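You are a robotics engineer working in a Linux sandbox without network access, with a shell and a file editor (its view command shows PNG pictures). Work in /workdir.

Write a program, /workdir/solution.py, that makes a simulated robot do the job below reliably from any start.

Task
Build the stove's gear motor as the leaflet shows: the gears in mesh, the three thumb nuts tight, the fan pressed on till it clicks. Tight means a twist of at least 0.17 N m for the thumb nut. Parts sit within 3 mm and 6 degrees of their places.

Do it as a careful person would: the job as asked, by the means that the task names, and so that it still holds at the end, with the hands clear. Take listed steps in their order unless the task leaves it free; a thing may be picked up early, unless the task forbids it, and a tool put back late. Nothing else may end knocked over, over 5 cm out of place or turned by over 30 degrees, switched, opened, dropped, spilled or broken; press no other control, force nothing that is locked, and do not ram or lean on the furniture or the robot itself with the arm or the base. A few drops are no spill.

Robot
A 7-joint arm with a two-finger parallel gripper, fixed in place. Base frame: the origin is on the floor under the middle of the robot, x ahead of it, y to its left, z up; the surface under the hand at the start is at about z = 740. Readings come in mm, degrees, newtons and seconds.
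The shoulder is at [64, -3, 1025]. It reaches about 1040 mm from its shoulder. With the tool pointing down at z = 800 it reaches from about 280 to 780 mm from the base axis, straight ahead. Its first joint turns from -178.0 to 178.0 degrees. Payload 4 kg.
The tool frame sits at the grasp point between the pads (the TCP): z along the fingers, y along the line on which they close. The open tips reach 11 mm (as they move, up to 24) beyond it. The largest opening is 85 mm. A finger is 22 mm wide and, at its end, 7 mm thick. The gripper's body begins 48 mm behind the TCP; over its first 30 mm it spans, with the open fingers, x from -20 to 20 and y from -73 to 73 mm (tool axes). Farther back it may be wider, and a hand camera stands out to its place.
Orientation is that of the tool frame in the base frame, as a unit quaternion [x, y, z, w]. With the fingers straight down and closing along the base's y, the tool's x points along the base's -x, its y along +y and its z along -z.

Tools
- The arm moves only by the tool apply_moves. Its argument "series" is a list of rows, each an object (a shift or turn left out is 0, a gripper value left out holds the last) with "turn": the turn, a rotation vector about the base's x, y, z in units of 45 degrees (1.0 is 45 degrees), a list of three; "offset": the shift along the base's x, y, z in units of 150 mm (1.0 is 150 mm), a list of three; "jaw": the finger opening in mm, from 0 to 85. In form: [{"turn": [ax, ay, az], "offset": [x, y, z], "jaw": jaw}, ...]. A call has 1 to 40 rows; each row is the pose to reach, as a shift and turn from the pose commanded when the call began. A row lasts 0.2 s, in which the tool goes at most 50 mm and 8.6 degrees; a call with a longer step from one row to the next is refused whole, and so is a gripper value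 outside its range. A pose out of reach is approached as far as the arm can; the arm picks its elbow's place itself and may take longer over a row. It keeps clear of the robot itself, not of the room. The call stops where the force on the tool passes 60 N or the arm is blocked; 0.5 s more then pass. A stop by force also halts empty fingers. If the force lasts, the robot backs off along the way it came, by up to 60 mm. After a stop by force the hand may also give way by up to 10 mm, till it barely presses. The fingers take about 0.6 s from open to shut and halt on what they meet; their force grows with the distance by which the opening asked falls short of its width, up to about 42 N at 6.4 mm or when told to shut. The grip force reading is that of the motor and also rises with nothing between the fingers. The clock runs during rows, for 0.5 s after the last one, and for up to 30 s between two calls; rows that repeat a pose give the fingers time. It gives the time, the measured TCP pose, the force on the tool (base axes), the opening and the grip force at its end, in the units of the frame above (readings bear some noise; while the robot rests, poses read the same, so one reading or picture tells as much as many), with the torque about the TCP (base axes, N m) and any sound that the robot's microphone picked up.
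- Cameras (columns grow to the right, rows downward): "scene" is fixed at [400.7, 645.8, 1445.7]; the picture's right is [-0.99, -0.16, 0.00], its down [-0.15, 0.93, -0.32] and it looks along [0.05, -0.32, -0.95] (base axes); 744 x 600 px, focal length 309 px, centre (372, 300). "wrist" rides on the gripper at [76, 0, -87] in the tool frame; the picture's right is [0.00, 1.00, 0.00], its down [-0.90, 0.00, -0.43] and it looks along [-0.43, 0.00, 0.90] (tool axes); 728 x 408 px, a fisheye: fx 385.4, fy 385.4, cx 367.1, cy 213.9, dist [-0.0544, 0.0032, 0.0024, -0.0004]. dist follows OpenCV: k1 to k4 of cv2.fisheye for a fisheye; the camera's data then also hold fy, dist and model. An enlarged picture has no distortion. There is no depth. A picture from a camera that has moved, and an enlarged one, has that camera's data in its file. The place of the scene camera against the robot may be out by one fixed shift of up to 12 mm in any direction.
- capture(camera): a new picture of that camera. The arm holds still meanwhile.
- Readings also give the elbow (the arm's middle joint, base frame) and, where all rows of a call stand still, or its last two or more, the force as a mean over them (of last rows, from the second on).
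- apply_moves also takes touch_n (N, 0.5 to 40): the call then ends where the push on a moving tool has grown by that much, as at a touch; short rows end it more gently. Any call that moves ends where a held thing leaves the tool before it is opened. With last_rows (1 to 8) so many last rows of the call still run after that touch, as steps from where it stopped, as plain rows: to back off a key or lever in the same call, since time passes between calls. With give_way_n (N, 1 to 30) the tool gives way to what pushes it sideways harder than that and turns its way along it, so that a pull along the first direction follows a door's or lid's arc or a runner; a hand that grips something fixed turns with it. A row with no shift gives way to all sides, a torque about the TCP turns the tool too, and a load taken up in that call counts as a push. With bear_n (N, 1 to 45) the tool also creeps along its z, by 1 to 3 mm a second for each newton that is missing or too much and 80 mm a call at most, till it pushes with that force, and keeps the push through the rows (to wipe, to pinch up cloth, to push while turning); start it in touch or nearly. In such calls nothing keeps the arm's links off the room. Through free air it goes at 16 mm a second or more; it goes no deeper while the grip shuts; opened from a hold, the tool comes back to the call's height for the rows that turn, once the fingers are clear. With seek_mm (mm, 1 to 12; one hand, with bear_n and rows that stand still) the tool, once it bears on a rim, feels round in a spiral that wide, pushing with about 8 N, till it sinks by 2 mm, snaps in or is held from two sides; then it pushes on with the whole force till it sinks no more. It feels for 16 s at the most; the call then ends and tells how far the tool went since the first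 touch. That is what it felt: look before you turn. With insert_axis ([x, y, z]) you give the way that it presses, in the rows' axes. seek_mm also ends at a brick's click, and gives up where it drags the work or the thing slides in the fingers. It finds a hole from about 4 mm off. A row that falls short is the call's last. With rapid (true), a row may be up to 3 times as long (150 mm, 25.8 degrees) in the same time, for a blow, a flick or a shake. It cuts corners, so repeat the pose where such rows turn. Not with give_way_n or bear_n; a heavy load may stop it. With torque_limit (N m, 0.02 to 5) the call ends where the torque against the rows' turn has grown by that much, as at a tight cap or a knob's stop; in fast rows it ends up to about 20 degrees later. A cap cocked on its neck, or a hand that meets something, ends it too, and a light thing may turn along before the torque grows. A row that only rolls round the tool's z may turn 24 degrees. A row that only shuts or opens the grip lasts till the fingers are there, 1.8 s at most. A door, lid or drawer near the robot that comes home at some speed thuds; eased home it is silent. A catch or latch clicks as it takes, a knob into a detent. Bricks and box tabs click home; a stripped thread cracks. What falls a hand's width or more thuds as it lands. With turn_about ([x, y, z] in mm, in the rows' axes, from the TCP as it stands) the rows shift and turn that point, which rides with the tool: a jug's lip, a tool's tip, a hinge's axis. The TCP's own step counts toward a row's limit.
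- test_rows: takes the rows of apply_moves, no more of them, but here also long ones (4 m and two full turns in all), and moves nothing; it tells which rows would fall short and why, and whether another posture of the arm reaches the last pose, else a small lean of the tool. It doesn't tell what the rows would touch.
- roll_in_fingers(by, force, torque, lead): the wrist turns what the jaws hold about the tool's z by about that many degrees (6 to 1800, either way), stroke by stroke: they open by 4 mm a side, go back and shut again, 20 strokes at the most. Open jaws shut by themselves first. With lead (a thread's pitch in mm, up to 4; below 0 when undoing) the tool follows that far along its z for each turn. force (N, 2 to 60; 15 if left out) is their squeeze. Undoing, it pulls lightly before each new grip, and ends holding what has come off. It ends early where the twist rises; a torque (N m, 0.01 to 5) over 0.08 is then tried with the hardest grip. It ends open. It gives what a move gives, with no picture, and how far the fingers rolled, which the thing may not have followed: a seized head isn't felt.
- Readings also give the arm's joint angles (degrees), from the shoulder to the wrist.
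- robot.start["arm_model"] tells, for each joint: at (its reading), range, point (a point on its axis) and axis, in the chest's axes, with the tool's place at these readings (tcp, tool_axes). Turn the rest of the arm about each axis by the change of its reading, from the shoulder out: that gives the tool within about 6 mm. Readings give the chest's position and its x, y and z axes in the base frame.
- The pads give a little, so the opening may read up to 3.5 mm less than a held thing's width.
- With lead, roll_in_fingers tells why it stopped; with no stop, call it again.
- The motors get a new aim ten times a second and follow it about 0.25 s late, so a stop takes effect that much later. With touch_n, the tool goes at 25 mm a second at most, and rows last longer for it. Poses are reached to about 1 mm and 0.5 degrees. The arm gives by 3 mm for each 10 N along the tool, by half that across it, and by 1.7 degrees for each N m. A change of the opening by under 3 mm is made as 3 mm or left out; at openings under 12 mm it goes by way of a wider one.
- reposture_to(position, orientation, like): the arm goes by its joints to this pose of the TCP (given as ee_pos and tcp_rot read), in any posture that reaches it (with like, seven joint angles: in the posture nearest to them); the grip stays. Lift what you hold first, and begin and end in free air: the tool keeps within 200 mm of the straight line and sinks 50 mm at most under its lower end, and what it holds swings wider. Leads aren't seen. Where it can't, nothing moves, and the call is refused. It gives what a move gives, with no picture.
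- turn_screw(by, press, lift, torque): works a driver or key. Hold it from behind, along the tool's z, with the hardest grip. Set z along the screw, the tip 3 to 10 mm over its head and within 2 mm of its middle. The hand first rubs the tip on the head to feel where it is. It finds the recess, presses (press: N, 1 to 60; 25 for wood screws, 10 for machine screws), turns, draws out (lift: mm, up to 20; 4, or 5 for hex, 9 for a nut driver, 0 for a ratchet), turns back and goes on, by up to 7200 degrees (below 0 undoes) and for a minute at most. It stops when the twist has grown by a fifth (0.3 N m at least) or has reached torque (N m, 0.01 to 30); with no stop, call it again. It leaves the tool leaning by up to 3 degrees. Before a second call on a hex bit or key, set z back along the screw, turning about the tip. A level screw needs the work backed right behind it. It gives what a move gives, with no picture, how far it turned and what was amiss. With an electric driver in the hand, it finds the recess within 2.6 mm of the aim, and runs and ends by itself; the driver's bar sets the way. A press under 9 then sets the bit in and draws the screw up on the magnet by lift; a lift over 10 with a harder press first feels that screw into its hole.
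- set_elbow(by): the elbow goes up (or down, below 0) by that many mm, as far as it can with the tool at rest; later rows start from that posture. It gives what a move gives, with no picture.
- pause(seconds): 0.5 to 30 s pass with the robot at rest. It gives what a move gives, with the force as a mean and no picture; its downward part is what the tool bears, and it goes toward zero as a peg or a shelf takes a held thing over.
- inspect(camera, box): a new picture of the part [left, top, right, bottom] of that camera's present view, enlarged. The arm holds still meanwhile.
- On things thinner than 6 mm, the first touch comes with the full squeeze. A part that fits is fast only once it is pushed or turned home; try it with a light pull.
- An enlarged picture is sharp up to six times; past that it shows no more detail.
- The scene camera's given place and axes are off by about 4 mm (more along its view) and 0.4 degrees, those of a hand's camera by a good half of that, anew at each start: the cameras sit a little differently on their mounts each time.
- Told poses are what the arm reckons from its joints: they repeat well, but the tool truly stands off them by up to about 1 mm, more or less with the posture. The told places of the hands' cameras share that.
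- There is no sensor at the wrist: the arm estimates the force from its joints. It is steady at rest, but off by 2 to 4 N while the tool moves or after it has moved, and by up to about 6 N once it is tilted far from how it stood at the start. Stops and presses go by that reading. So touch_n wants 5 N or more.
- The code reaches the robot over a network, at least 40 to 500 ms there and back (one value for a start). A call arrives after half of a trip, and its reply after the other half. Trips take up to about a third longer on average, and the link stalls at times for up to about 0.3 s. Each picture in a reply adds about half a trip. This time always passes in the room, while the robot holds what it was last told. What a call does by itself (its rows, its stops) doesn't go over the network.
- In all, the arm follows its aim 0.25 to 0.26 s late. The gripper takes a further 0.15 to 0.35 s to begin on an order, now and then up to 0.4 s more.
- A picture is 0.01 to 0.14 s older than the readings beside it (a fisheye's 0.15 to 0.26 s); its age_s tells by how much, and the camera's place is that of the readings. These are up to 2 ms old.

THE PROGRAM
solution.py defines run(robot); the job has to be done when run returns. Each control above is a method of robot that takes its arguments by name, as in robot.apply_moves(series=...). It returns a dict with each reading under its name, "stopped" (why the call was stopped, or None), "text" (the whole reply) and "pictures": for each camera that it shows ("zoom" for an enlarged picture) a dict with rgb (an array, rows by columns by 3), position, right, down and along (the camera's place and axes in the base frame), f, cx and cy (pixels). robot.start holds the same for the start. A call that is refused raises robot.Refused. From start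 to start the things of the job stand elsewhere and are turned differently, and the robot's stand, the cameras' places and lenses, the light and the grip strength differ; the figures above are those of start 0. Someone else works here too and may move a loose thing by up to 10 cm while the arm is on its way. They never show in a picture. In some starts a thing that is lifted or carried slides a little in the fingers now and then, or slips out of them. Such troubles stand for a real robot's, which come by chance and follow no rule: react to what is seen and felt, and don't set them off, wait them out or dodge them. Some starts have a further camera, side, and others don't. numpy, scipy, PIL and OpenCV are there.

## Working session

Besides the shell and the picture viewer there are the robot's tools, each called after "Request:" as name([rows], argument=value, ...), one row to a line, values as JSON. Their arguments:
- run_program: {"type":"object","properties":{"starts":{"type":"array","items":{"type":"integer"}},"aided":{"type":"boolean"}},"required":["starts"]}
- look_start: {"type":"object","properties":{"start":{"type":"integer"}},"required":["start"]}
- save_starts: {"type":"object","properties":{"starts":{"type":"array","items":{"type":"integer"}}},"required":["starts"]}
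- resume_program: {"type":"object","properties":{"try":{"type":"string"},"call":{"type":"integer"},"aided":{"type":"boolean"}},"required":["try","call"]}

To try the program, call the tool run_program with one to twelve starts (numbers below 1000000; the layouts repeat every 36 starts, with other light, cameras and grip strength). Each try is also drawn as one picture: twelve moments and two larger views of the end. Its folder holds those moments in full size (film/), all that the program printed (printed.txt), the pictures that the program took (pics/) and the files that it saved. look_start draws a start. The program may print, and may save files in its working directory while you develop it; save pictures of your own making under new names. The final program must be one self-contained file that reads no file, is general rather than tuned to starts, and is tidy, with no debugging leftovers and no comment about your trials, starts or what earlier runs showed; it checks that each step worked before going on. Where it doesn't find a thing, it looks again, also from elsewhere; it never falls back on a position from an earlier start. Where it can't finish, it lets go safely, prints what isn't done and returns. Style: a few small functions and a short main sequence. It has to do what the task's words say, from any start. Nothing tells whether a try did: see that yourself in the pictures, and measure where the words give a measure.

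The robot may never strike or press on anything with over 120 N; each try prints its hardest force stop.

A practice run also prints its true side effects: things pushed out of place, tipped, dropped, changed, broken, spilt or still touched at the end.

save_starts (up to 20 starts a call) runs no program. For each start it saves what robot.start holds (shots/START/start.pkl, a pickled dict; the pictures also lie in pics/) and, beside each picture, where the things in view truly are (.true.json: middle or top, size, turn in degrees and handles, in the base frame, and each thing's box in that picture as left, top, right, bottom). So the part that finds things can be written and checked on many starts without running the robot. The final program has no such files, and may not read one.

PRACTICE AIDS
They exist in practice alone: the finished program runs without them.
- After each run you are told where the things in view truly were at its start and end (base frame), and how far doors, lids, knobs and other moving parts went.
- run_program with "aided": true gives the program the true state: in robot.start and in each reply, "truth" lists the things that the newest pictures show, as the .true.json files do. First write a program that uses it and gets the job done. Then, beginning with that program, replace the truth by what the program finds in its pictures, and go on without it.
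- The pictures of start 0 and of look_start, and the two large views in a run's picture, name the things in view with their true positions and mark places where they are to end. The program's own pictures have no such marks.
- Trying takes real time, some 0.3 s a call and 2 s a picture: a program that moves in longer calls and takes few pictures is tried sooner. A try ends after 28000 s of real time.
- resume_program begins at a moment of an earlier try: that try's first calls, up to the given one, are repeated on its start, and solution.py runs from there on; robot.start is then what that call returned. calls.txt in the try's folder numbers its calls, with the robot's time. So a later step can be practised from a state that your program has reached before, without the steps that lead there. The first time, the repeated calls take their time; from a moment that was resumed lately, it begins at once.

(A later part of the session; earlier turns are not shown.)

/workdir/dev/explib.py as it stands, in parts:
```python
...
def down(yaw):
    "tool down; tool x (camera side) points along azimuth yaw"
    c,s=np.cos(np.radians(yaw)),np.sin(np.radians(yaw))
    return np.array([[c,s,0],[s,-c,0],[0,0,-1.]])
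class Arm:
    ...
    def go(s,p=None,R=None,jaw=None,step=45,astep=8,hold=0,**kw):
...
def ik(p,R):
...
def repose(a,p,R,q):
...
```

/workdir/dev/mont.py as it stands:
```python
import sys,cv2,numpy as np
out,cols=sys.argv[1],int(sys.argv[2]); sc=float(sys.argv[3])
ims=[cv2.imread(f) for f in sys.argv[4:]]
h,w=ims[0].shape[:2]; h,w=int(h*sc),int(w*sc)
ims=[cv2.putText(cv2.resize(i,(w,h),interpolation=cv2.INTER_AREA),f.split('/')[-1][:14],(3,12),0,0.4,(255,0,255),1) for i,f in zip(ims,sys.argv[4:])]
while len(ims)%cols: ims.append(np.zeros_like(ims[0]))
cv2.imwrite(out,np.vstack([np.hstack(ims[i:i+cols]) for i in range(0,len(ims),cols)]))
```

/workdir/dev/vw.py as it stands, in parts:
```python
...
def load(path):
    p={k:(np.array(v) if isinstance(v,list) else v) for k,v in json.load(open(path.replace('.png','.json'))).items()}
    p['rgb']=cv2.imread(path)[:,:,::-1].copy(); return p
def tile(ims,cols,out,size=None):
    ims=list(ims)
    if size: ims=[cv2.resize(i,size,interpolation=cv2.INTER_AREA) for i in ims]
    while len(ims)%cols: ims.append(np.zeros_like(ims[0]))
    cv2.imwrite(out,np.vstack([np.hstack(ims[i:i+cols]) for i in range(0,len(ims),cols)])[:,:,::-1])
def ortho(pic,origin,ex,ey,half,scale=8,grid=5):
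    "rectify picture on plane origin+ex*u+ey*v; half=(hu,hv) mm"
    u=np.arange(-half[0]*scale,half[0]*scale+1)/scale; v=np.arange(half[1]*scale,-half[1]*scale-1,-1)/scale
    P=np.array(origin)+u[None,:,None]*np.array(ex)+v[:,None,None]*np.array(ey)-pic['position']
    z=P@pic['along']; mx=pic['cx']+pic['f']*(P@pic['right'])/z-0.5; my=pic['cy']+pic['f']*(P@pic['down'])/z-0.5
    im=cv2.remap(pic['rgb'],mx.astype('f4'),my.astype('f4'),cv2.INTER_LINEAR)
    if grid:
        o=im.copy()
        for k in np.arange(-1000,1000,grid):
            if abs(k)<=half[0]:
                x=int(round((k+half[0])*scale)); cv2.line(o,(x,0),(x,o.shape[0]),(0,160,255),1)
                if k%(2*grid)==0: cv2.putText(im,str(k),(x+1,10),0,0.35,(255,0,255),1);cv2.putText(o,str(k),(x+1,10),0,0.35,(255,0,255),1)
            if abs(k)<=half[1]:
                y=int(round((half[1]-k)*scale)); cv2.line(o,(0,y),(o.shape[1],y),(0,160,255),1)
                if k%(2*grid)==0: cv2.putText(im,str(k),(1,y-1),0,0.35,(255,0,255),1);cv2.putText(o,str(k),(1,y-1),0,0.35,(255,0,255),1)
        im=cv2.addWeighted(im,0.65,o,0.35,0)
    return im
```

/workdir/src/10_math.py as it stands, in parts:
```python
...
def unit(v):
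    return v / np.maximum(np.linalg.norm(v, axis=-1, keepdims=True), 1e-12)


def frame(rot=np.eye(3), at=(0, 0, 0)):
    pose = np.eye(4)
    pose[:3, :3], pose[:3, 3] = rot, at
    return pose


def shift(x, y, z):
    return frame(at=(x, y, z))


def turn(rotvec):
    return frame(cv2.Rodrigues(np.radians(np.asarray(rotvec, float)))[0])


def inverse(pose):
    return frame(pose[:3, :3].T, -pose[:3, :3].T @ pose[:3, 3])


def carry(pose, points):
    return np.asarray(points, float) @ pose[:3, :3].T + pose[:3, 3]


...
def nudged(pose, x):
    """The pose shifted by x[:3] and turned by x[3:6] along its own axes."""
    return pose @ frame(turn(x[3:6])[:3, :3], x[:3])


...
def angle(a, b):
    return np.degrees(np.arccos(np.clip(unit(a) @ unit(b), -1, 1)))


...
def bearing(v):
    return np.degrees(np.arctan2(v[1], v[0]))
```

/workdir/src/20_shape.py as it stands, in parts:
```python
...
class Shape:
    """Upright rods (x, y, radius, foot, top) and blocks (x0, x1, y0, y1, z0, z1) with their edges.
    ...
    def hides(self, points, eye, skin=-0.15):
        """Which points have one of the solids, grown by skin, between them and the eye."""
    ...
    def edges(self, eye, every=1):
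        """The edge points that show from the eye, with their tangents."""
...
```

View /workdir/view/a.png

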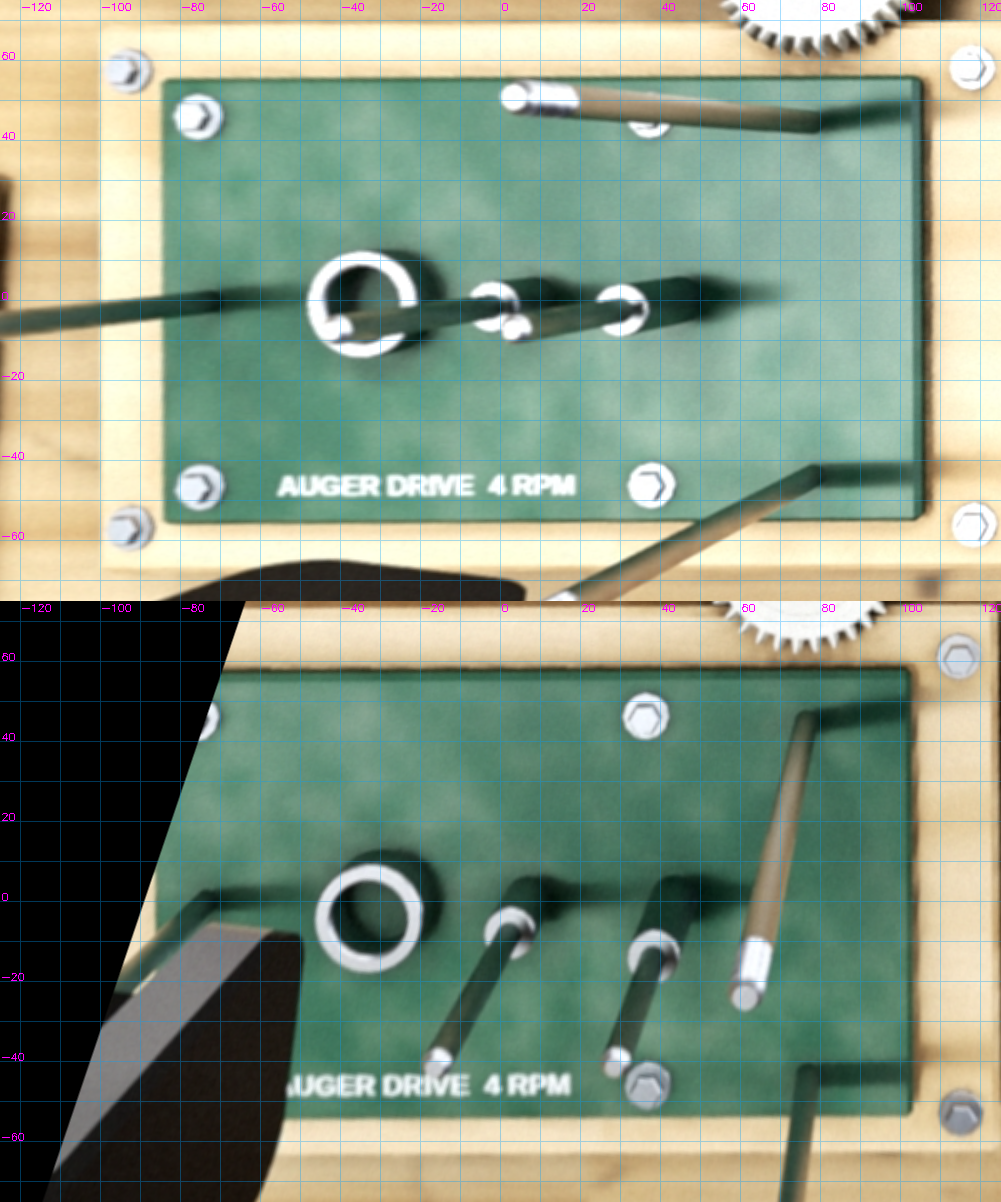

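```bash
cd /workdir; cat > src/40_view.py <<'E'

# ---------------------------------------------------------------- pictures and edge fitting

class View:
    """An undistorted picture, the place of its camera and the things (shape, pose) known to be in the way."""

    def __init__(self, picture, mount=np.eye(4), screens=()):
        axes = np.column_stack([picture[name] for name in ("right", "down", "along")])
        self.told = frame(Rotation.from_matrix(axes).as_matrix(), picture["position"])
        self.pose = self.told @ mount
        self.f, self.centre = picture["f"], np.array([picture["cx"], picture["cy"]]) - 0.5
        self.rgb, self.screens, self.blurs = np.ascontiguousarray(picture["rgb"]), list(screens), {}

    @property
    def eye(self):
        return self.pose[:3, 3]

    def project(self, points):
        local = (points - self.eye) @ self.pose[:3, :3]
        return self.centre + self.f * local[..., :2] / np.maximum(local[..., 2:], 1)

    def scale(self, point):
        """Pixels to the millimetre at that point."""
        return self.f / max((point - self.eye) @ self.pose[:3, 2], 1)

    def shows(self, points, margin=3):
        uv = self.project(points)
        seen = ((uv > margin) & (uv < np.array(self.rgb.shape[1::-1]) - margin)).all(-1)
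        for shape, pose in self.screens:
            back = inverse(pose)
            seen &= ~shape.hides(carry(back, points), carry(back, self.eye), 0.3)
        return seen

    def tones(self, blur):
        level = max(0, round(2 * np.log2(blur / 0.8)))
        if level not in self.blurs:
            self.blurs[level] = cv2.GaussianBlur(np.sqrt((self.rgb + np.float32(8)) / 263), (0, 0), 0.8 * 2 ** (level / 2))
        return self.blurs[level]

    def outline(self, shape, pose, every=1):
        """The shape's edge points that show (in its own frame), their pixels and their normals."""
        points, tangents = shape.edges(carry(inverse(pose), self.eye), every)
        seen = self.shows(carry(pose, points))
        points, tangents = points[seen], tangents[seen]
        uv = self.project(carry(pose, points))
        along = unit(self.project(carry(pose, points + 0.1 * tangents)) - uv)
        return points, uv, along[:, ::-1] * (1, -1)

    def snap(self, uv, normals, reach):
        """How far along each normal (pixels, within reach) the picture's edge lies, and how clear it is (0 to 1)."""
        if not len(uv):
            return np.zeros(0), np.zeros(0)
        step, ticks = max(0.5, reach / 8), np.arange(-10, 11)
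        span = max(step, 1.0)
        grid = (uv[:, None, None] + normals[:, None, None] * (ticks * step)[:, None, None]
                + (normals[:, ::-1] * (1, -1))[:, None, None] * np.array([-1.5, 0, 1.5])[:, None] * span)
        taps = cv2.remap(self.tones(0.8 * span), grid.reshape(len(uv), -1, 2).astype(np.float32), None,
                         cv2.INTER_LINEAR, borderMode=cv2.BORDER_REPLICATE)
        profile = taps.reshape(len(uv), len(ticks), 3, 3).mean(2)
        slope = np.linalg.norm(profile[:, 2:] - profile[:, :-2], axis=2) * span / step
        before, peak, after = slope[:, :-2], slope[:, 1:-1], slope[:, 2:]
        clear = peak ** 2 / (peak ** 2 + 0.05 ** 2) * ((peak >= before) & (peak > after))
        best = (clear * peak ** 0.25 * np.exp(-0.5 * (ticks[2:-2] * step / (0.7 * reach)) ** 2)).argmax(1)
        before, peak, after, clear = (a[np.arange(len(uv)), best] for a in (before, peak, after, clear))
        between = 0.5 * (after - before) / np.maximum(2 * peak - before - after, 1e-6)
        return (ticks[2:-2][best] + between.clip(-0.5, 0.5)) * step, clear


def adjust(pairs, place, spread, reaches, x=None):
    """The parameters x that lay each (view, shape) of pairs, at the poses place(x), on its picture's edges.

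    spread tells how far each parameter may be from zero; reaches, how far (mm) to look for edges in each round.
    """
    spread = np.asarray(spread, float)
    x = np.zeros(len(spread)) if x is None else x
    for reach in reaches:
        found = []
        for (view, shape), pose in zip(pairs, place(x)):
            points, uv, normals = view.outline(shape, pose, 1 if reach < 1.5 else 2)
            scale = view.scale(pose[:3, 3])
            off, clear = view.snap(uv, normals, max(reach * scale, 1.5))
            found.append((view, points, normals / scale, ((uv * normals).sum(1) + off) / scale, clear))

        def misses(x):
            return np.concatenate([(view.project(carry(pose, points)) * normals).sum(1) - aim
                                   for (view, points, normals, aim, _), pose in zip(found, place(x))])

        miss, clear = misses(x), np.concatenate([f[4] for f in found])
        slopes = np.column_stack([(misses(x + d) - miss) / 0.01 for d in 0.01 * np.eye(len(x))])
        change = np.zeros(len(x))
        for width in (0.6 * reach, 0.35 * reach, 0.25 * reach):
            weight = clear / (1 + ((miss + slopes @ change) / width) ** 2) ** 2 / (0.4 + 0.5 * reach) ** 2
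            change = -np.linalg.solve(slopes.T * weight @ slopes + np.diag(spread ** -2.0),
                                      slopes.T * weight @ miss + x / spread ** 2)
        x = x + change
    return x


def agreement(views, shape, pose, within=0.45):
    """The share of the shape's edges that the pictures bear out."""
    marks = []
    for view in views:
        _, uv, normals = view.outline(shape, pose)
        slack = max(within * view.scale(pose[:3, 3]), 1.0)
        off, clear = view.snap(uv, normals, 2.5 * slack)
        marks.append(clear * np.exp(-0.5 * (off / slack) ** 4))
    marks = np.concatenate(marks)
    return marks.sum() / (len(marks) + 10)


def refine(views, shape, pose, reaches=(3, 2, 1.5, 1, 0.7, 0.5), spread=(10, 10, 10, 15, 15, 15)):
    return nudged(pose, adjust([(view, shape) for view in views],
                               lambda x: [nudged(pose, x)] * len(views), spread, reaches))

E
cat > dev/cal.py <<'E'
"fit model dimensions"
import sys; sys.path.insert(0,'dev')
from vw import *
for f in ('10_math','20_shape','40_view'): exec(open(f'src/{f}.py').read())
class Frozen(Shape):
    counts=None
    def __init__(s,counts=None,**k):
        s.counts=counts if counts is not None else []; s.rec=counts is None; s.i=0
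        super().__init__(**k); s.i0=s.i
    def n(s,n):
        if s.rec: s.counts.append(n)
        else: n=s.counts[s.i]
        s.i+=1; return n
    def ring(s,x,y,r,z):
        a=np.linspace(0,2*np.pi,s.n(max(12,int(2*np.pi*r/s.pitch))),endpoint=False); c,si=np.cos(a),np.sin(a)
        return np.c_[x+r*c,y+r*si,z+0*a],np.c_[-si,c,0*a]
    def line(s,a,b):
        a,b=np.asarray(a,float),np.asarray(b,float); n=s.n(max(1,int(np.linalg.norm(b-a)/s.pitch)))
        return a+np.outer((np.arange(n)+.5)/n,b-a),np.tile(unit(b-a),(n,1))
    def every(s,eye):
        s.i=s.i0
        if s.rec: del s.counts[s.i0:]
        pieces=[(s.points,s.tangents)]
        for x,y,r,foot,top in s.shafts:
            away=max(np.hypot(eye[0]-x,eye[1]-y),1.5*r)
            for side in(-1,1):
                a=np.arctan2(eye[1]-y,eye[0]-x)+side*np.arccos(r/away); xy=(x+r*np.cos(a),y+r*np.sin(a))
                pieces.append(s.line((*xy,foot),(*xy,top)))
        return [np.vstack(p) for p in zip(*pieces)]
def draw(view,shape,pose,col=(0,255,0),im=None,crop=None):
    im=view.rgb.copy() if im is None else im
    _,uv,n=view.outline(shape,pose)
    for p in uv: cv2.circle(im,(int(p[0]*16),int(p[1]*16)),20,col,-1,cv2.LINE_AA,4)
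    if crop and len(uv):
        c=(uv.min(0)+uv.max(0))/2; h=(uv.max(0)-uv.min(0)).max()*0.55+6; s=crop/(2*h)
        im=cv2.warpAffine(im,np.array([[s,0,crop/2-s*c[0]],[0,s,crop/2-s*c[1]]]),(crop,crop),flags=cv2.INTER_AREA if s<1 else cv2.INTER_LINEAR)
    elif crop: im=np.zeros((crop,crop,3),'u1')
    return im
def fitdims(views,make,dims,pose,reaches=(3,2.5,2,1.5,1.5,1,1,.7,.7,.5,.5,.4,.4),mount_sd=(2,2,2,.2,.2,.2),view_sd=.4,dim_sd=3,pose_sd=(10,10,10,5,5,5),pitch=1.0,mount=np.eye(4)):
    names=list(dims); d0=np.array([dims[n] for n in names],float); nd=len(names); nv=len(views)
    sd=np.r_[[dim_sd]*nd,pose_sd,mount_sd,[view_sd]*(3*nv)]; x=np.zeros(len(sd))
    def setcams(x):
        for i,v in enumerate(views): v.pose=shift(*x[nd+12+3*i:nd+15+3*i])@nudged(v.told@mount,x[nd+6:nd+12])
    def mk(x,c=None): return Frozen(c,pitch=pitch,**make(type('D',(),dict(zip(names,d0+x[:nd])))))
    for reach in reaches:
        setcams(x); sh=mk(x); P=nudged(pose,x[nd:nd+6]); F=[]
        for v in views:
            eye=carry(inverse(P),v.eye); p,t=sh.every(eye); ok=~sh.hides(p,eye)&v.shows(carry(P,p))
            uv=v.project(carry(P,p[ok])); n=unit(v.project(carry(P,p[ok]+.1*t[ok]))-uv)[:,::-1]*(1,-1); sc=v.scale(P[:3,3])
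            off,cl=v.snap(uv,n,max(1.5,reach*sc)); F.append((v,ok,n/sc,((uv*n).sum(1)+off)/sc,cl))
        def res(x):
            setcams(x); s=mk(x,sh.counts); P=nudged(pose,x[nd:nd+6])
            return np.concatenate([(v.project(carry(P,s.every(carry(inverse(P),v.eye))[0][ok]))*n).sum(1)-aim for v,ok,n,aim,_ in F])
        r=res(x); cl=np.concatenate([f[4] for f in F]); J=np.column_stack([(res(x+d)-r)/.01 for d in .01*np.eye(len(x))]); ch=0*x
        for w_ in (.6,.35,.25):
            w=cl/(1+((r+J@ch)/(w_*reach))**2)**2/(.4+.5*reach)**2; H=J.T*w@J+np.diag(sd**-2.); ch=-np.linalg.solve(H,J.T*w@r+x/sd**2)
        x=x+ch
    setcams(x); P=nudged(pose,x[nd:nd+6]); e=np.sqrt(np.diag(np.linalg.inv(H)))
    print(', '.join(f'{n}={v:.2f}({s:.2f})' for n,v,s in zip(names,d0+x[:nd],e)))
    sh=mk(x); sh=Shape(pitch=1.5,**make(type('D',(),dict(zip(names,d0+x[:nd])))))
    print(' pose',np.round(P[:3,3],1),'tilt',round(angle(P[:3,2],Z),2),'yaw',round(bearing(P[:3,0]),1),'mount',np.round(x[nd+6:nd+12],2),'agree',[round(agreement([v],sh,P),2) for v in views])
    print(' viewoff',np.round(x[nd+12:].reshape(-1,3),1).tolist())
    return sh,P,nudged(mount,x[nd+6:nd+12])
def views_of(run,ids): return [View(load(f'runs/{run}/pics/{i:03d}_zoom.png')) for i in ids]
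E
cat > dev/c1.py <<'E'
exec(open('dev/cal.py').read())
V=views_of('008_start11',[4,8,12,16,20,24,29,34,39])
def make(d):
    return dict(rods=[(0,0,d.rr,0,d.rh),(d.p1,0,d.cr,0,d.c1),(d.p2,0,d.cr,0,d.c2),(d.p1,0,d.pr,d.c1,d.ph),(d.p2,0,d.pr,d.c2,d.ph),(d.sx,0,d.sr,0,d.sh),(d.lx,d.ly,d.sr,0,d.lh),(d.lx,-d.ly,d.sr,0,d.lh)],
      blocks=[(d.x0,d.x1,-d.w,d.w,d.z0,0),(d.wx0,d.wx1,-d.ww,d.ww,d.z1,d.z0)],
      rings=[(0,0,d.ri,d.rh)]+[(x,s*d.by,d.br,d.bz) for x in(d.b0,d.b1) for s in(1,-1)]+[(x,0,d.tr,d.tz) for x in(d.p1,d.p2)]+[(d.sx,0,d.tr2,d.stz),(d.lx,d.ly,d.tr2,d.ltz),(d.lx,-d.ly,d.tr2,d.ltz)])
dims=dict(rr=13,ri=9.5,rh=7,p1=36.5,p2=73,cr=6,c1=14,c2=23,pr=3,ph=58,tr=2,tz=59,sx=-43,sr=3,sh=66,stz=67,lx=107,ly=44,lh=100,ltz=101,tr2=2.2,x0=-55,x1=132,w=55,z0=-3,z1=-19,wx0=-73,wx1=150,ww=67,b0=-46,b1=66,by=46,br=5.7,bz=1)
P=frame(turn([0,0,bearing([-.7123,-.7019])])[:3,:3],(430.5,-363.4,760))
sh,P,m=fitdims(V,make,dims,P,reaches=(5,4,4,3,3,2.5,2,1.5,1.5,1,1,.7,.7,.5,.5))
tile([draw(V[i],sh,P) for i in (1,3,6,7)],2,'view/a.png')
E
time python3 dev/c1.py
```

```text
rr=12.80(0.07), ri=9.37(0.08), rh=9.13(0.12), p1=35.98(0.19), p2=72.11(0.37), cr=5.80(0.04), c1=15.31(0.20), c2=24.27(0.21), pr=2.84(0.03), ph=56.63(0.32), tr=3.01(0.07), tz=56.74(0.32), sx=-43.66(0.26), sr=2.85(0.02), sh=66.27(0.44), stz=67.33(0.44), lx=105.19(0.53), ly=43.84(0.22), lh=101.26(0.54), ltz=102.33(0.54), tr2=2.03(0.07), x0=-57.41(0.32), x1=129.76(0.66), w=55.65(0.28), z0=-6.84(0.09), z1=-6.84(0.09), wx0=-79.66(0.55), wx1=153.44(0.78), ww=69.77(0.35), b0=-45.92(0.29), b1=65.61(0.34), by=45.81(0.24), br=5.57(0.05), bz=2.46(0.12)
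 pose [ 428.1 -364.5  762.3] tilt 0.07 yaw -135.0 mount [ 0.19  1.51  1.04  0.01  0.07 -0.18] agree [np.float64(0.7), np.float64(0.73), np.float64(0.7), np.float64(0.73), np.float64(0.8), np.float64(0.73), np.float64(0.67), np.float64(0.78), np.float64(0.82)]
 viewoff [[0.1, 0.0, -0.2], [-0.1, 0.0, -0.1], [-0.1, 0.3, 0.2], [-0.1, -0.1, -0.1], [-0.0, -0.1, 0.2], [-0.1, -0.1, 0.1], [-0.1, -0.1, -0.2], [0.6, 0.1, 0.1], [-0.2, -0.0, -0.1]]
real	0m10.559s
user	0m12.184s
sys	0m0.292s
```

View /workdir/view/a.png

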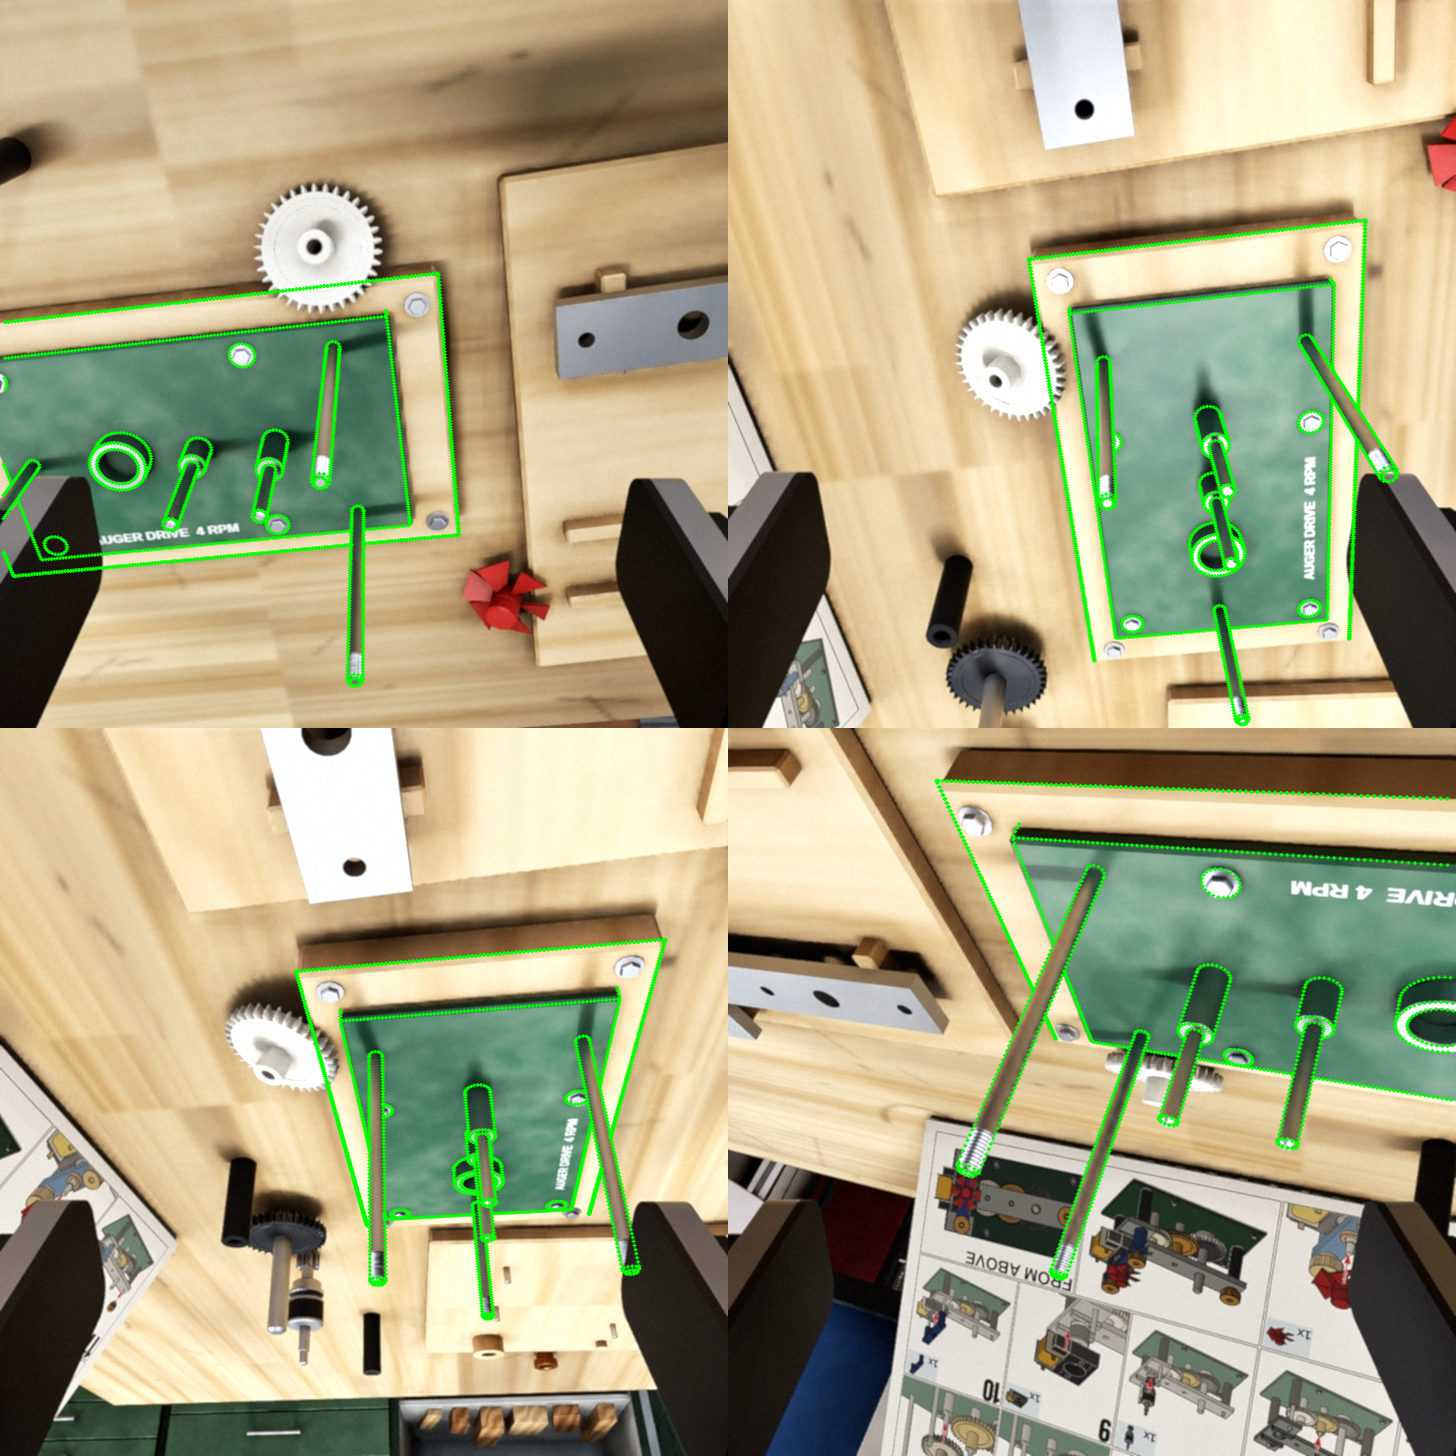

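```bash
cd /workdir; sed -i 's/\[round(agreement(\[v\],sh,P),2) for v in views\]/[float(round(agreement([v],sh,P),2)) for v in views]/; /viewoff/d' dev/cal.py; cat > dev/c2.py <<'E'
exec(open('dev/cal.py').read())
out=[]
def job(name,V,make,dims,at,**k):
    print(name); sh,P,m=fitdims(V,make,dims,shift(*at),pose_sd=(10,10,.2,5,5,.01),dim_sd=1.5,**k)
    out.extend(draw(V[i],sh,P,crop=480) for i in (1,2))
R='006_start25'
job('bush',views_of(R,[2,4,7,9]),lambda d:dict(rods=[(0,0,d.r0,0,d.z1),(0,0,d.r1,d.z1,d.h)],rings=[(0,0,d.rb,d.h)]),dict(r0=9,r1=12,z1=7,h=15,rb=6.6),(443,431,740),view_sd=.7)
job('output',views_of(R,[13,16,18,21]),lambda d:dict(rods=[(0,0,d.rs,d.z1,d.h)],cores=[(0,0,25,13,d.z1)],rings=[(0,0,d.rr,d.z1),(0,0,d.re,d.z1),(0,0,d.rt,d.ht)]),dict(rs=5.5,z1=21,h=79,rr=25,re=19.5,rt=3.6,ht=81),(344,601,740))
job('brass',views_of(R,[24,27,29,32]),lambda d:dict(rods=[(0,0,d.rs,d.z1,d.h)],cores=[(0,0,25,9,d.z1)],rings=[(0,0,d.rr,d.z1),(0,0,d.re,d.z1),(0,0,d.re2,d.z1),(0,0,d.rb,d.h)]),dict(rs=6.5,z1=17,h=36,rr=25,re=19.5,re2=22,rb=3.6),(231,380,741))
job('nylon',views_of(R,[36,38,41,43]),lambda d:dict(rods=[(0,0,d.rs,d.z1,d.h)],cores=[(0,0,23,9,d.z1)],rings=[(0,0,d.rr,d.z1),(0,0,d.re,d.z1),(0,0,d.rb,d.h)]),dict(rs=6.5,z1=17,h=27,rr=23.5,re=18,rb=3.4),(286,663,741.5))
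job('sleeve',views_of(R,[47,50,52,55]),lambda d:dict(rods=[(0,0,d.r,0,d.h)],rings=[(0,0,d.rb,d.h),]),dict(r=8,h=51,rb=4),(235,533,752))
job('nut',views_of('007_start11',[114,119,124,128,133]),lambda d:dict(rods=[(0,0,d.r0,0,d.z1),(0,0,d.r1,d.z1,d.h)],rings=[(0,0,d.rb,d.h)]),dict(r0=8,r1=12.3,z1=5,h=15,rb=3.6),(52,-452,740))
tile(out,4,'view/a.png')
E
time python3 dev/c2.py
cat > dev/c3.py <<'E'
exec(open('dev/cal.py').read())
P='runs/006_start25/pics/'
ims=[]
for i,c,h in((64,(605,448,780),(22,48)),(66,(605,448,780),(22,48)),(21,(344,601,781),(32,48)),(32,(231,380,760),(32,48))):
    p=load(P+f'{i:03d}_zoom.png'); d=np.array(c)-p['position']; ex=unit(np.cross(d,Z))
    ims.append(ortho(p,c,ex,Z,h,7,5))
cv2.imwrite('view/b.png',np.hstack(ims)[:,:,::-1])
E
python3 dev/c3.py
```

```text
bush
r0=8.71(0.31), r1=9.97(0.13), z1=6.09(0.56), h=14.82(0.46), rb=8.80(0.17)
 pose [443.  428.8 740. ] tilt 0.31 yaw 0.0 mount [-1.28  0.64  0.02 -0.03 -0.05  0.  ] agree [0.43, 0.35, 0.38, 0.39]
output
rs=5.41(0.08), z1=20.24(0.73), h=78.99(0.68), rr=24.16(0.21), re=20.81(0.19), rt=4.10(0.20), ht=80.31(0.67)
 pose [344.7 600.  740. ] tilt 0.76 yaw -0.0 mount [ 0.27  1.07  0.3  -0.02  0.01 -0.03] agree [0.45, 0.43, 0.35, 0.37]
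brass
rs=5.33(0.09), z1=15.44(0.65), h=35.25(0.68), rr=24.18(0.21), re=20.39(0.20), re2=21.59(0.20), rb=3.83(0.28)
 pose [232.2 380.4 741. ] tilt 4.13 yaw -0.0 mount [-0.73  0.1  -0.22  0.   -0.03  0.01] agree [0.37, 0.33, 0.31, 0.33]
nylon
rs=5.14(0.11), z1=16.02(0.83), h=26.53(0.81), rr=23.37(0.24), re=20.06(0.21), rb=4.57(0.22)
 pose [285.8 662.2 741.5] tilt 3.45 yaw -0.0 mount [-0.85  1.35  0.88 -0.04 -0.04  0.  ] agree [0.29, 0.25, 0.31, 0.28]
sleeve
r=8.05(0.08), h=52.36(0.45), rb=5.13(0.28)
 pose [236.2 530.5 752. ] tilt 2.09 yaw 0.0 mount [ 0.8   1.85  0.89 -0.11  0.04  0.01] agree [0.36, 0.41, 0.67, 0.37]
nut
r0=7.20(0.70), r1=12.58(0.11), z1=4.31(0.53), h=13.54(0.52), rb=3.24(0.14)
 pose [  52.9 -451.4  740. ] tilt 0.28 yaw 0.0 mount [ 0.44  0.91 -0.18 -0.02  0.01 -0.01] agree [0.66, 0.8, 0.81, 0.75, 0.78]
real	0m3.950s
user	0m5.348s
sys	0m0.276s
```

View /workdir/view/a.png

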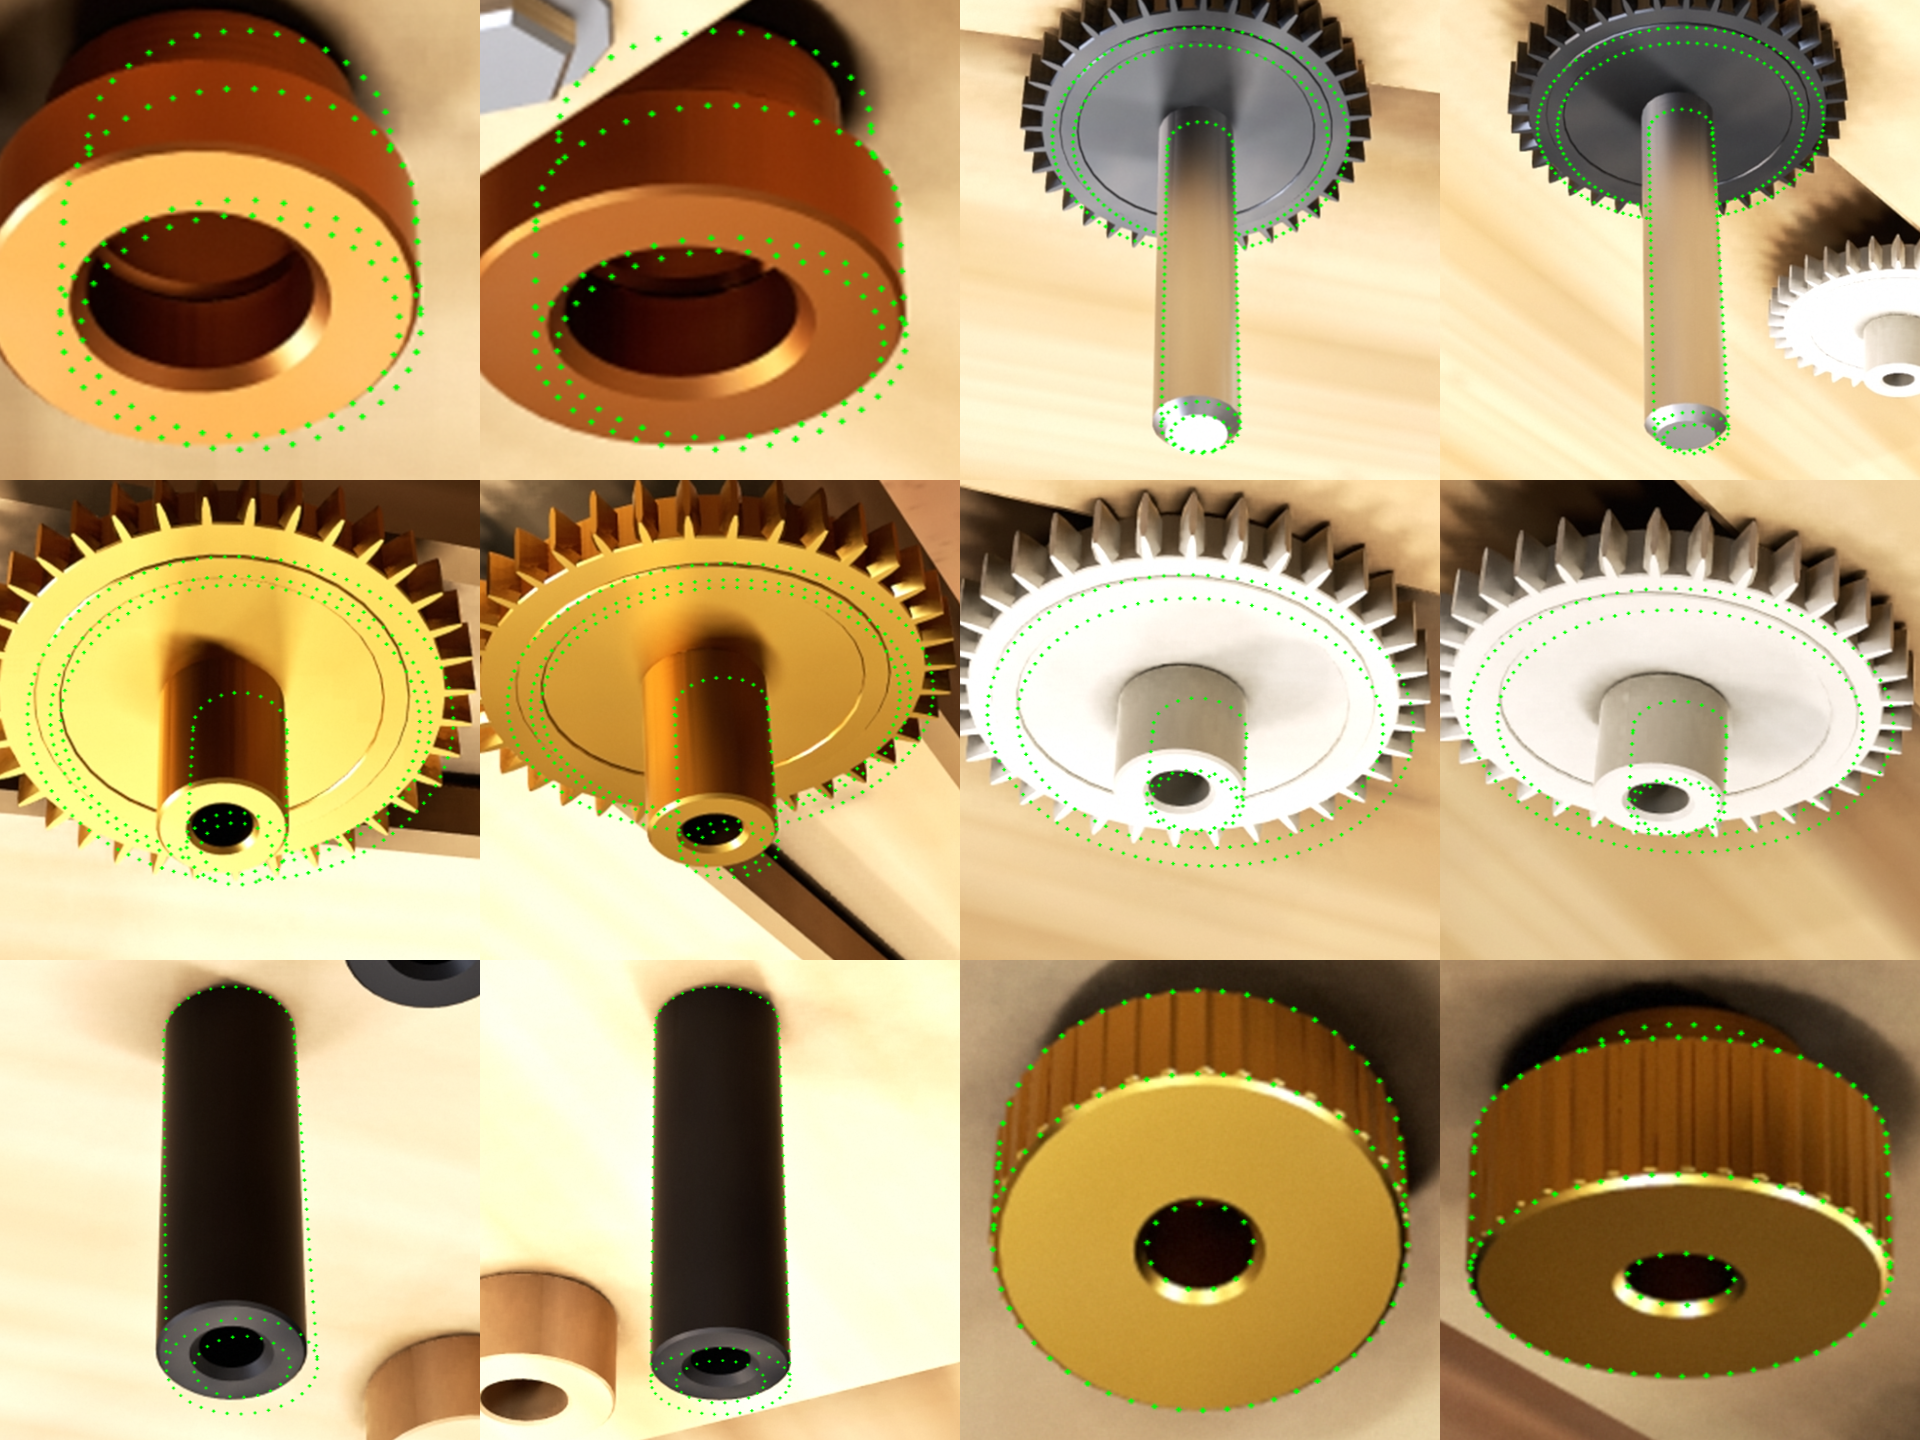

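View /workdir/view/b.png

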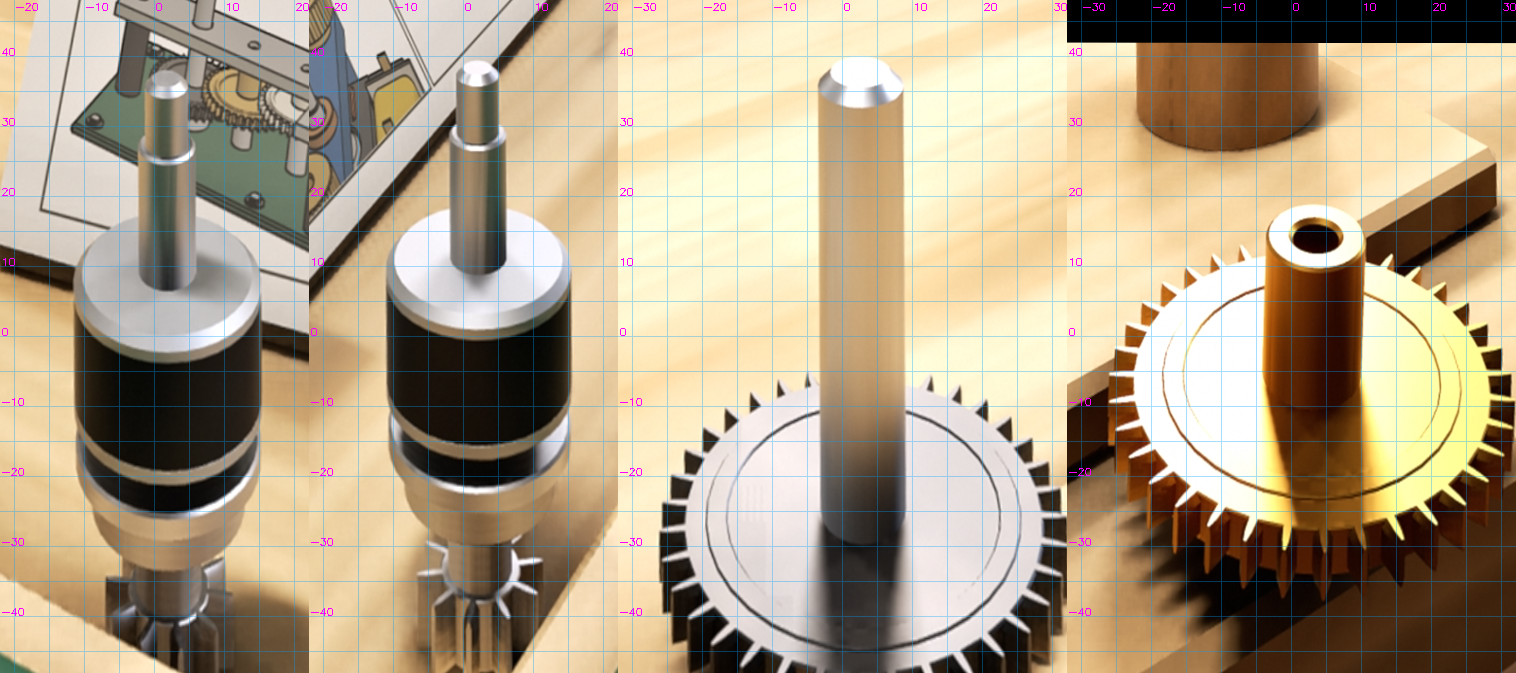

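```bash
cd /workdir
python3 -c "
import cv2;print(cv2.imread('runs/008_start11/film.png').shape)"; ls runs/008_start11/film; python3 dev/mont.py view/a.png 2 0.7 runs/008_start11/film/0[05]* runs/006_start25/film/0[05]*
```

```text
(1000, 1280, 3)
00_0s.png
01_9s.png
02_19s.png
03_30s.png
04_43s.png
05_58s.png
06_68s.png
07_91s.png
08_96s.png
09_104s.png
10_123s.png
11_124s.png
```

View /workdir/view/a.png

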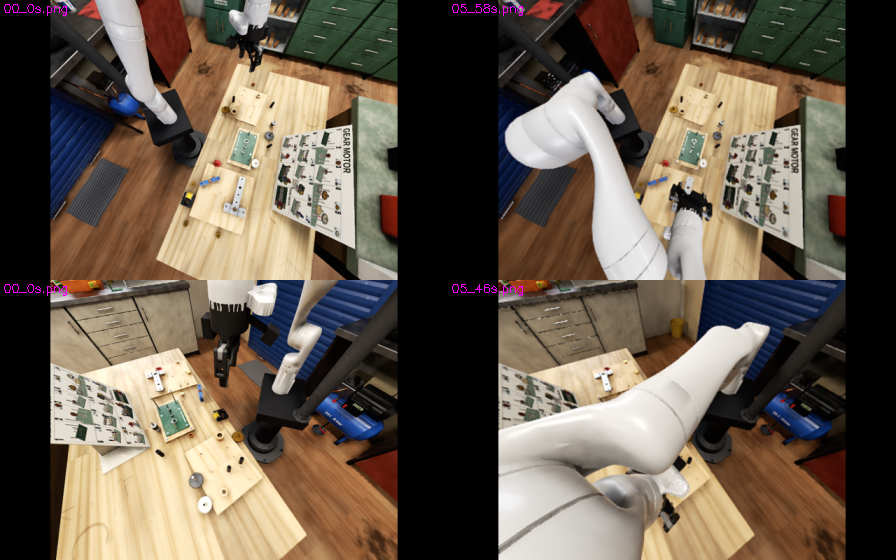

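```bash
cd /workdir; cat > dev/e5.py <<'E'
def run(robot):
    a=Arm(robot)
    sc=robot.start['pictures']['scene']; C=sc['position']
    p=np.array([450,0,1100.]); R=down(0); repose(a,p,R,ik(p,R))
    for tgt in (C+[0,0,-250],C+[0,0,-20],C+[0,0,100]):
        r=robot.test_rows(series=[{'offset':list((tgt-a.p)/150),'turn':[0,0,2]}]); print(r['text'],list(r))
    # small moves
    for d in (0.2,0.2,0.5,-0.5,-0.3,1,-1):
        p0=a.p; a.go(a.p+[d,0,0]); print(d,np.round(a.p-p0,2),a.last['wrist_force'],a.last['time'])
    a.go([500,200,900],down(20)); print(a.p,a.last['tcp_rot'],a.last['wrist_force'])
    for i in range(3): a.last=robot.pause(seconds=0.5); print(a.p,a.last['tcp_rot'],a.last['wrist_force'])
    a.go([500,200,900],down(20)); print(a.p,a.last['tcp_rot'],a.last['wrist_force'])
    a.go([500,200,900],down(20)); print(a.p,a.last['tcp_rot'],a.last['wrist_force'])
    z=unit(np.array([-.55,.75,.35])); y=unit(np.cross(z,[0,0,1])); R=np.column_stack([np.cross(y,z),y,z]); 
    if R[2,0]<0: R=R@np.diag([-1,-1,1])
    p=np.array([400,100,1250.]); a.last=robot.reposture_to(position=list(p),orientation=list(Rot.from_matrix(R).as_quat()))
    robot.capture(camera='wrist')
    R=Rot.from_rotvec(R[:,1]*0.5).as_matrix()@R; a.go(p,R);robot.capture(camera='wrist')
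E
cat dev/explib.py dev/e5.py > solution.py
```

```text
(no output)
```

Request:
run_program(starts=[24])

```text
start 24: the program crashed; ended at 25 s after 19 calls; force stops 0; side effects: none; picture: runs/009_start24/film.png
truly, at the start (base frame, mm): flanged bush middle [266.0, 580.0, 759.0], turned -11.0 degrees; output gear middle [172.0, 330.0, 781.0], turned -56.0 degrees; brass gear middle [561.0, 371.0, 758.0], turned -82.0 degrees; nylon gear middle [108.0, 397.0, 753.0], turned 142.0 degrees; spacer sleeve middle [344.0, 250.0, 765.0], turned 77.0 degrees; spacer sleeve middle [80.0, 502.0, 765.0], turned -137.0 degrees; spacer sleeve middle [286.0, 348.0, 765.0], turned -120.0 degrees; motor rotor middle [288.0, 201.0, 780.0], turned 102.0 degrees; top plate middle [686.0, 172.0, 775.0], turned -45.0 degrees; motor coil middle [489.0, 105.0, 769.0], turned -68.0 degrees; bearing bridge middle [389.0, 164.0, 759.0], turned 31.0 degrees; thumb nut middle [776.0, -73.0, 747.0], turned -145.0 degrees; thumb nut middle [524.0, 181.0, 747.0], turned 107.0 degrees; thumb nut middle [771.0, 226.0, 747.0], turned 90.0 degrees; cooling fan middle [578.0, -69.0, 750.0], turned 18.0 degrees
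truly, at the end (base frame, mm): flanged bush middle [266.0, 580.0, 759.0], turned -11.0 degrees; output gear middle [172.0, 330.0, 781.0], turned -56.0 degrees; brass gear middle [561.0, 371.0, 758.0], turned -82.0 degrees; nylon gear middle [108.0, 397.0, 753.0], turned 142.0 degrees; spacer sleeve middle [344.0, 250.0, 765.0], turned 77.0 degrees; spacer sleeve middle [80.0, 502.0, 765.0], turned -137.0 degrees; spacer sleeve middle [286.0, 348.0, 765.0], turned -120.0 degrees; motor rotor middle [288.0, 201.0, 780.0], turned 102.0 degrees; top plate middle [686.0, 172.0, 775.0], turned -45.0 degrees; motor coil middle [489.0, 105.0, 769.0], turned -68.0 degrees; bearing bridge middle [389.0, 164.0, 759.0], turned 31.0 degrees; thumb nut middle [776.0, -73.0, 747.0], turned -145.0 degrees; thumb nut middle [524.0, 181.0, 747.0], turned 107.0 degrees; thumb nut middle [771.0, 226.0, 747.0], turned 90.0 degrees; cooling fan middle [578.0, -69.0, 750.0], turned 18.0 degrees; parts board middle [658.0, 99.0, 752.0], turned -45.0 degrees
[ 0. 11.  0. 85.  0. 85.  0.] [ 2. 10.  2. 85.  0. 85.  0.] [ 0.2  0.5 -0.5] 8.7
every row is in reach ['stopped', 'text', 'every row is in reach', 'pictures']
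would fall short: row 1 (row 1: joint 6 at its end (1 is at the shoulder); short by 75.0 mm and 10.0 degrees; no clear posture reaches the last pose from here; it does with the tool turned by [15.0, 0.0, 0.0] degrees about the base axes) ['stopped', 'text', 'would fall short', 'pictures']
would fall short: row 1 (row 1: the arm would meet the robot's body; short by 265.0 mm and 34.0 degrees; no clear posture reaches the last pose from here) ['stopped', 'text', 'would fall short', 'pictures']
0.2 [ 0.  -0.2  0.1] [0.4, 1.4, -0.1] 10.1
0.2 [0. 0. 0.] [0.4, 1.4, 0.0] 10.9
0.5 [ 0.6 -0.9  0.1] [0.3, 1.4, 0.0] 11.8
-0.5 [-0.5  1.1 -0.4] [0.7, 1.0, -0.1] 12.7
-0.3 [ 0.  -0.1  0. ] [0.7, 1.0, 0.0] 13.6
1 [ 0.6 -0.9  0.1] [0.9, 1.0, 0.2] 14.5
-1 [-0.7  0.8  0. ] [0.6, 0.3, 0.5] 15.3
[499.6 199.  900.9] [0.985, 0.171, 0.003, 0.0] [-0.1, 1.5, -1.7]
[499.5 199.  900.7] [0.985, 0.171, 0.002, 0.0] [0.0, 1.4, -1.7]
[499.6 199.  900.7] [0.985, 0.171, 0.002, 0.0] [-0.2, 1.4, -1.7]
[499.6 199.  900.7] [0.985, 0.171, 0.002, 0.0] [-0.1, 1.4, -1.7]
[500.  200.1 899.7] [0.985, 0.174, -0.002, 0.0] [0.5, 1.4, -0.2]
[500.  200.1 899.7] [0.985, 0.174, -0.002, 0.0] [0.4, 1.4, -0.1]
Traceback (most recent call last):
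  File "solution.py", line 100, in run
    p=np.array([400,100,1250.]); a.last=robot.reposture_to(position=list(p),orientation=list(Rot.from_matrix(R).as_quat()))
                                        ~~~~~~~~~~~~~~~~~~^^^^^^^^^^^^^^^^^^^^^^^^^^^^^^^^^^^^^^^^^^^^^^^^^^^^^^^^^^^^^^^^^
Refused: it found no way there; nothing moved
```

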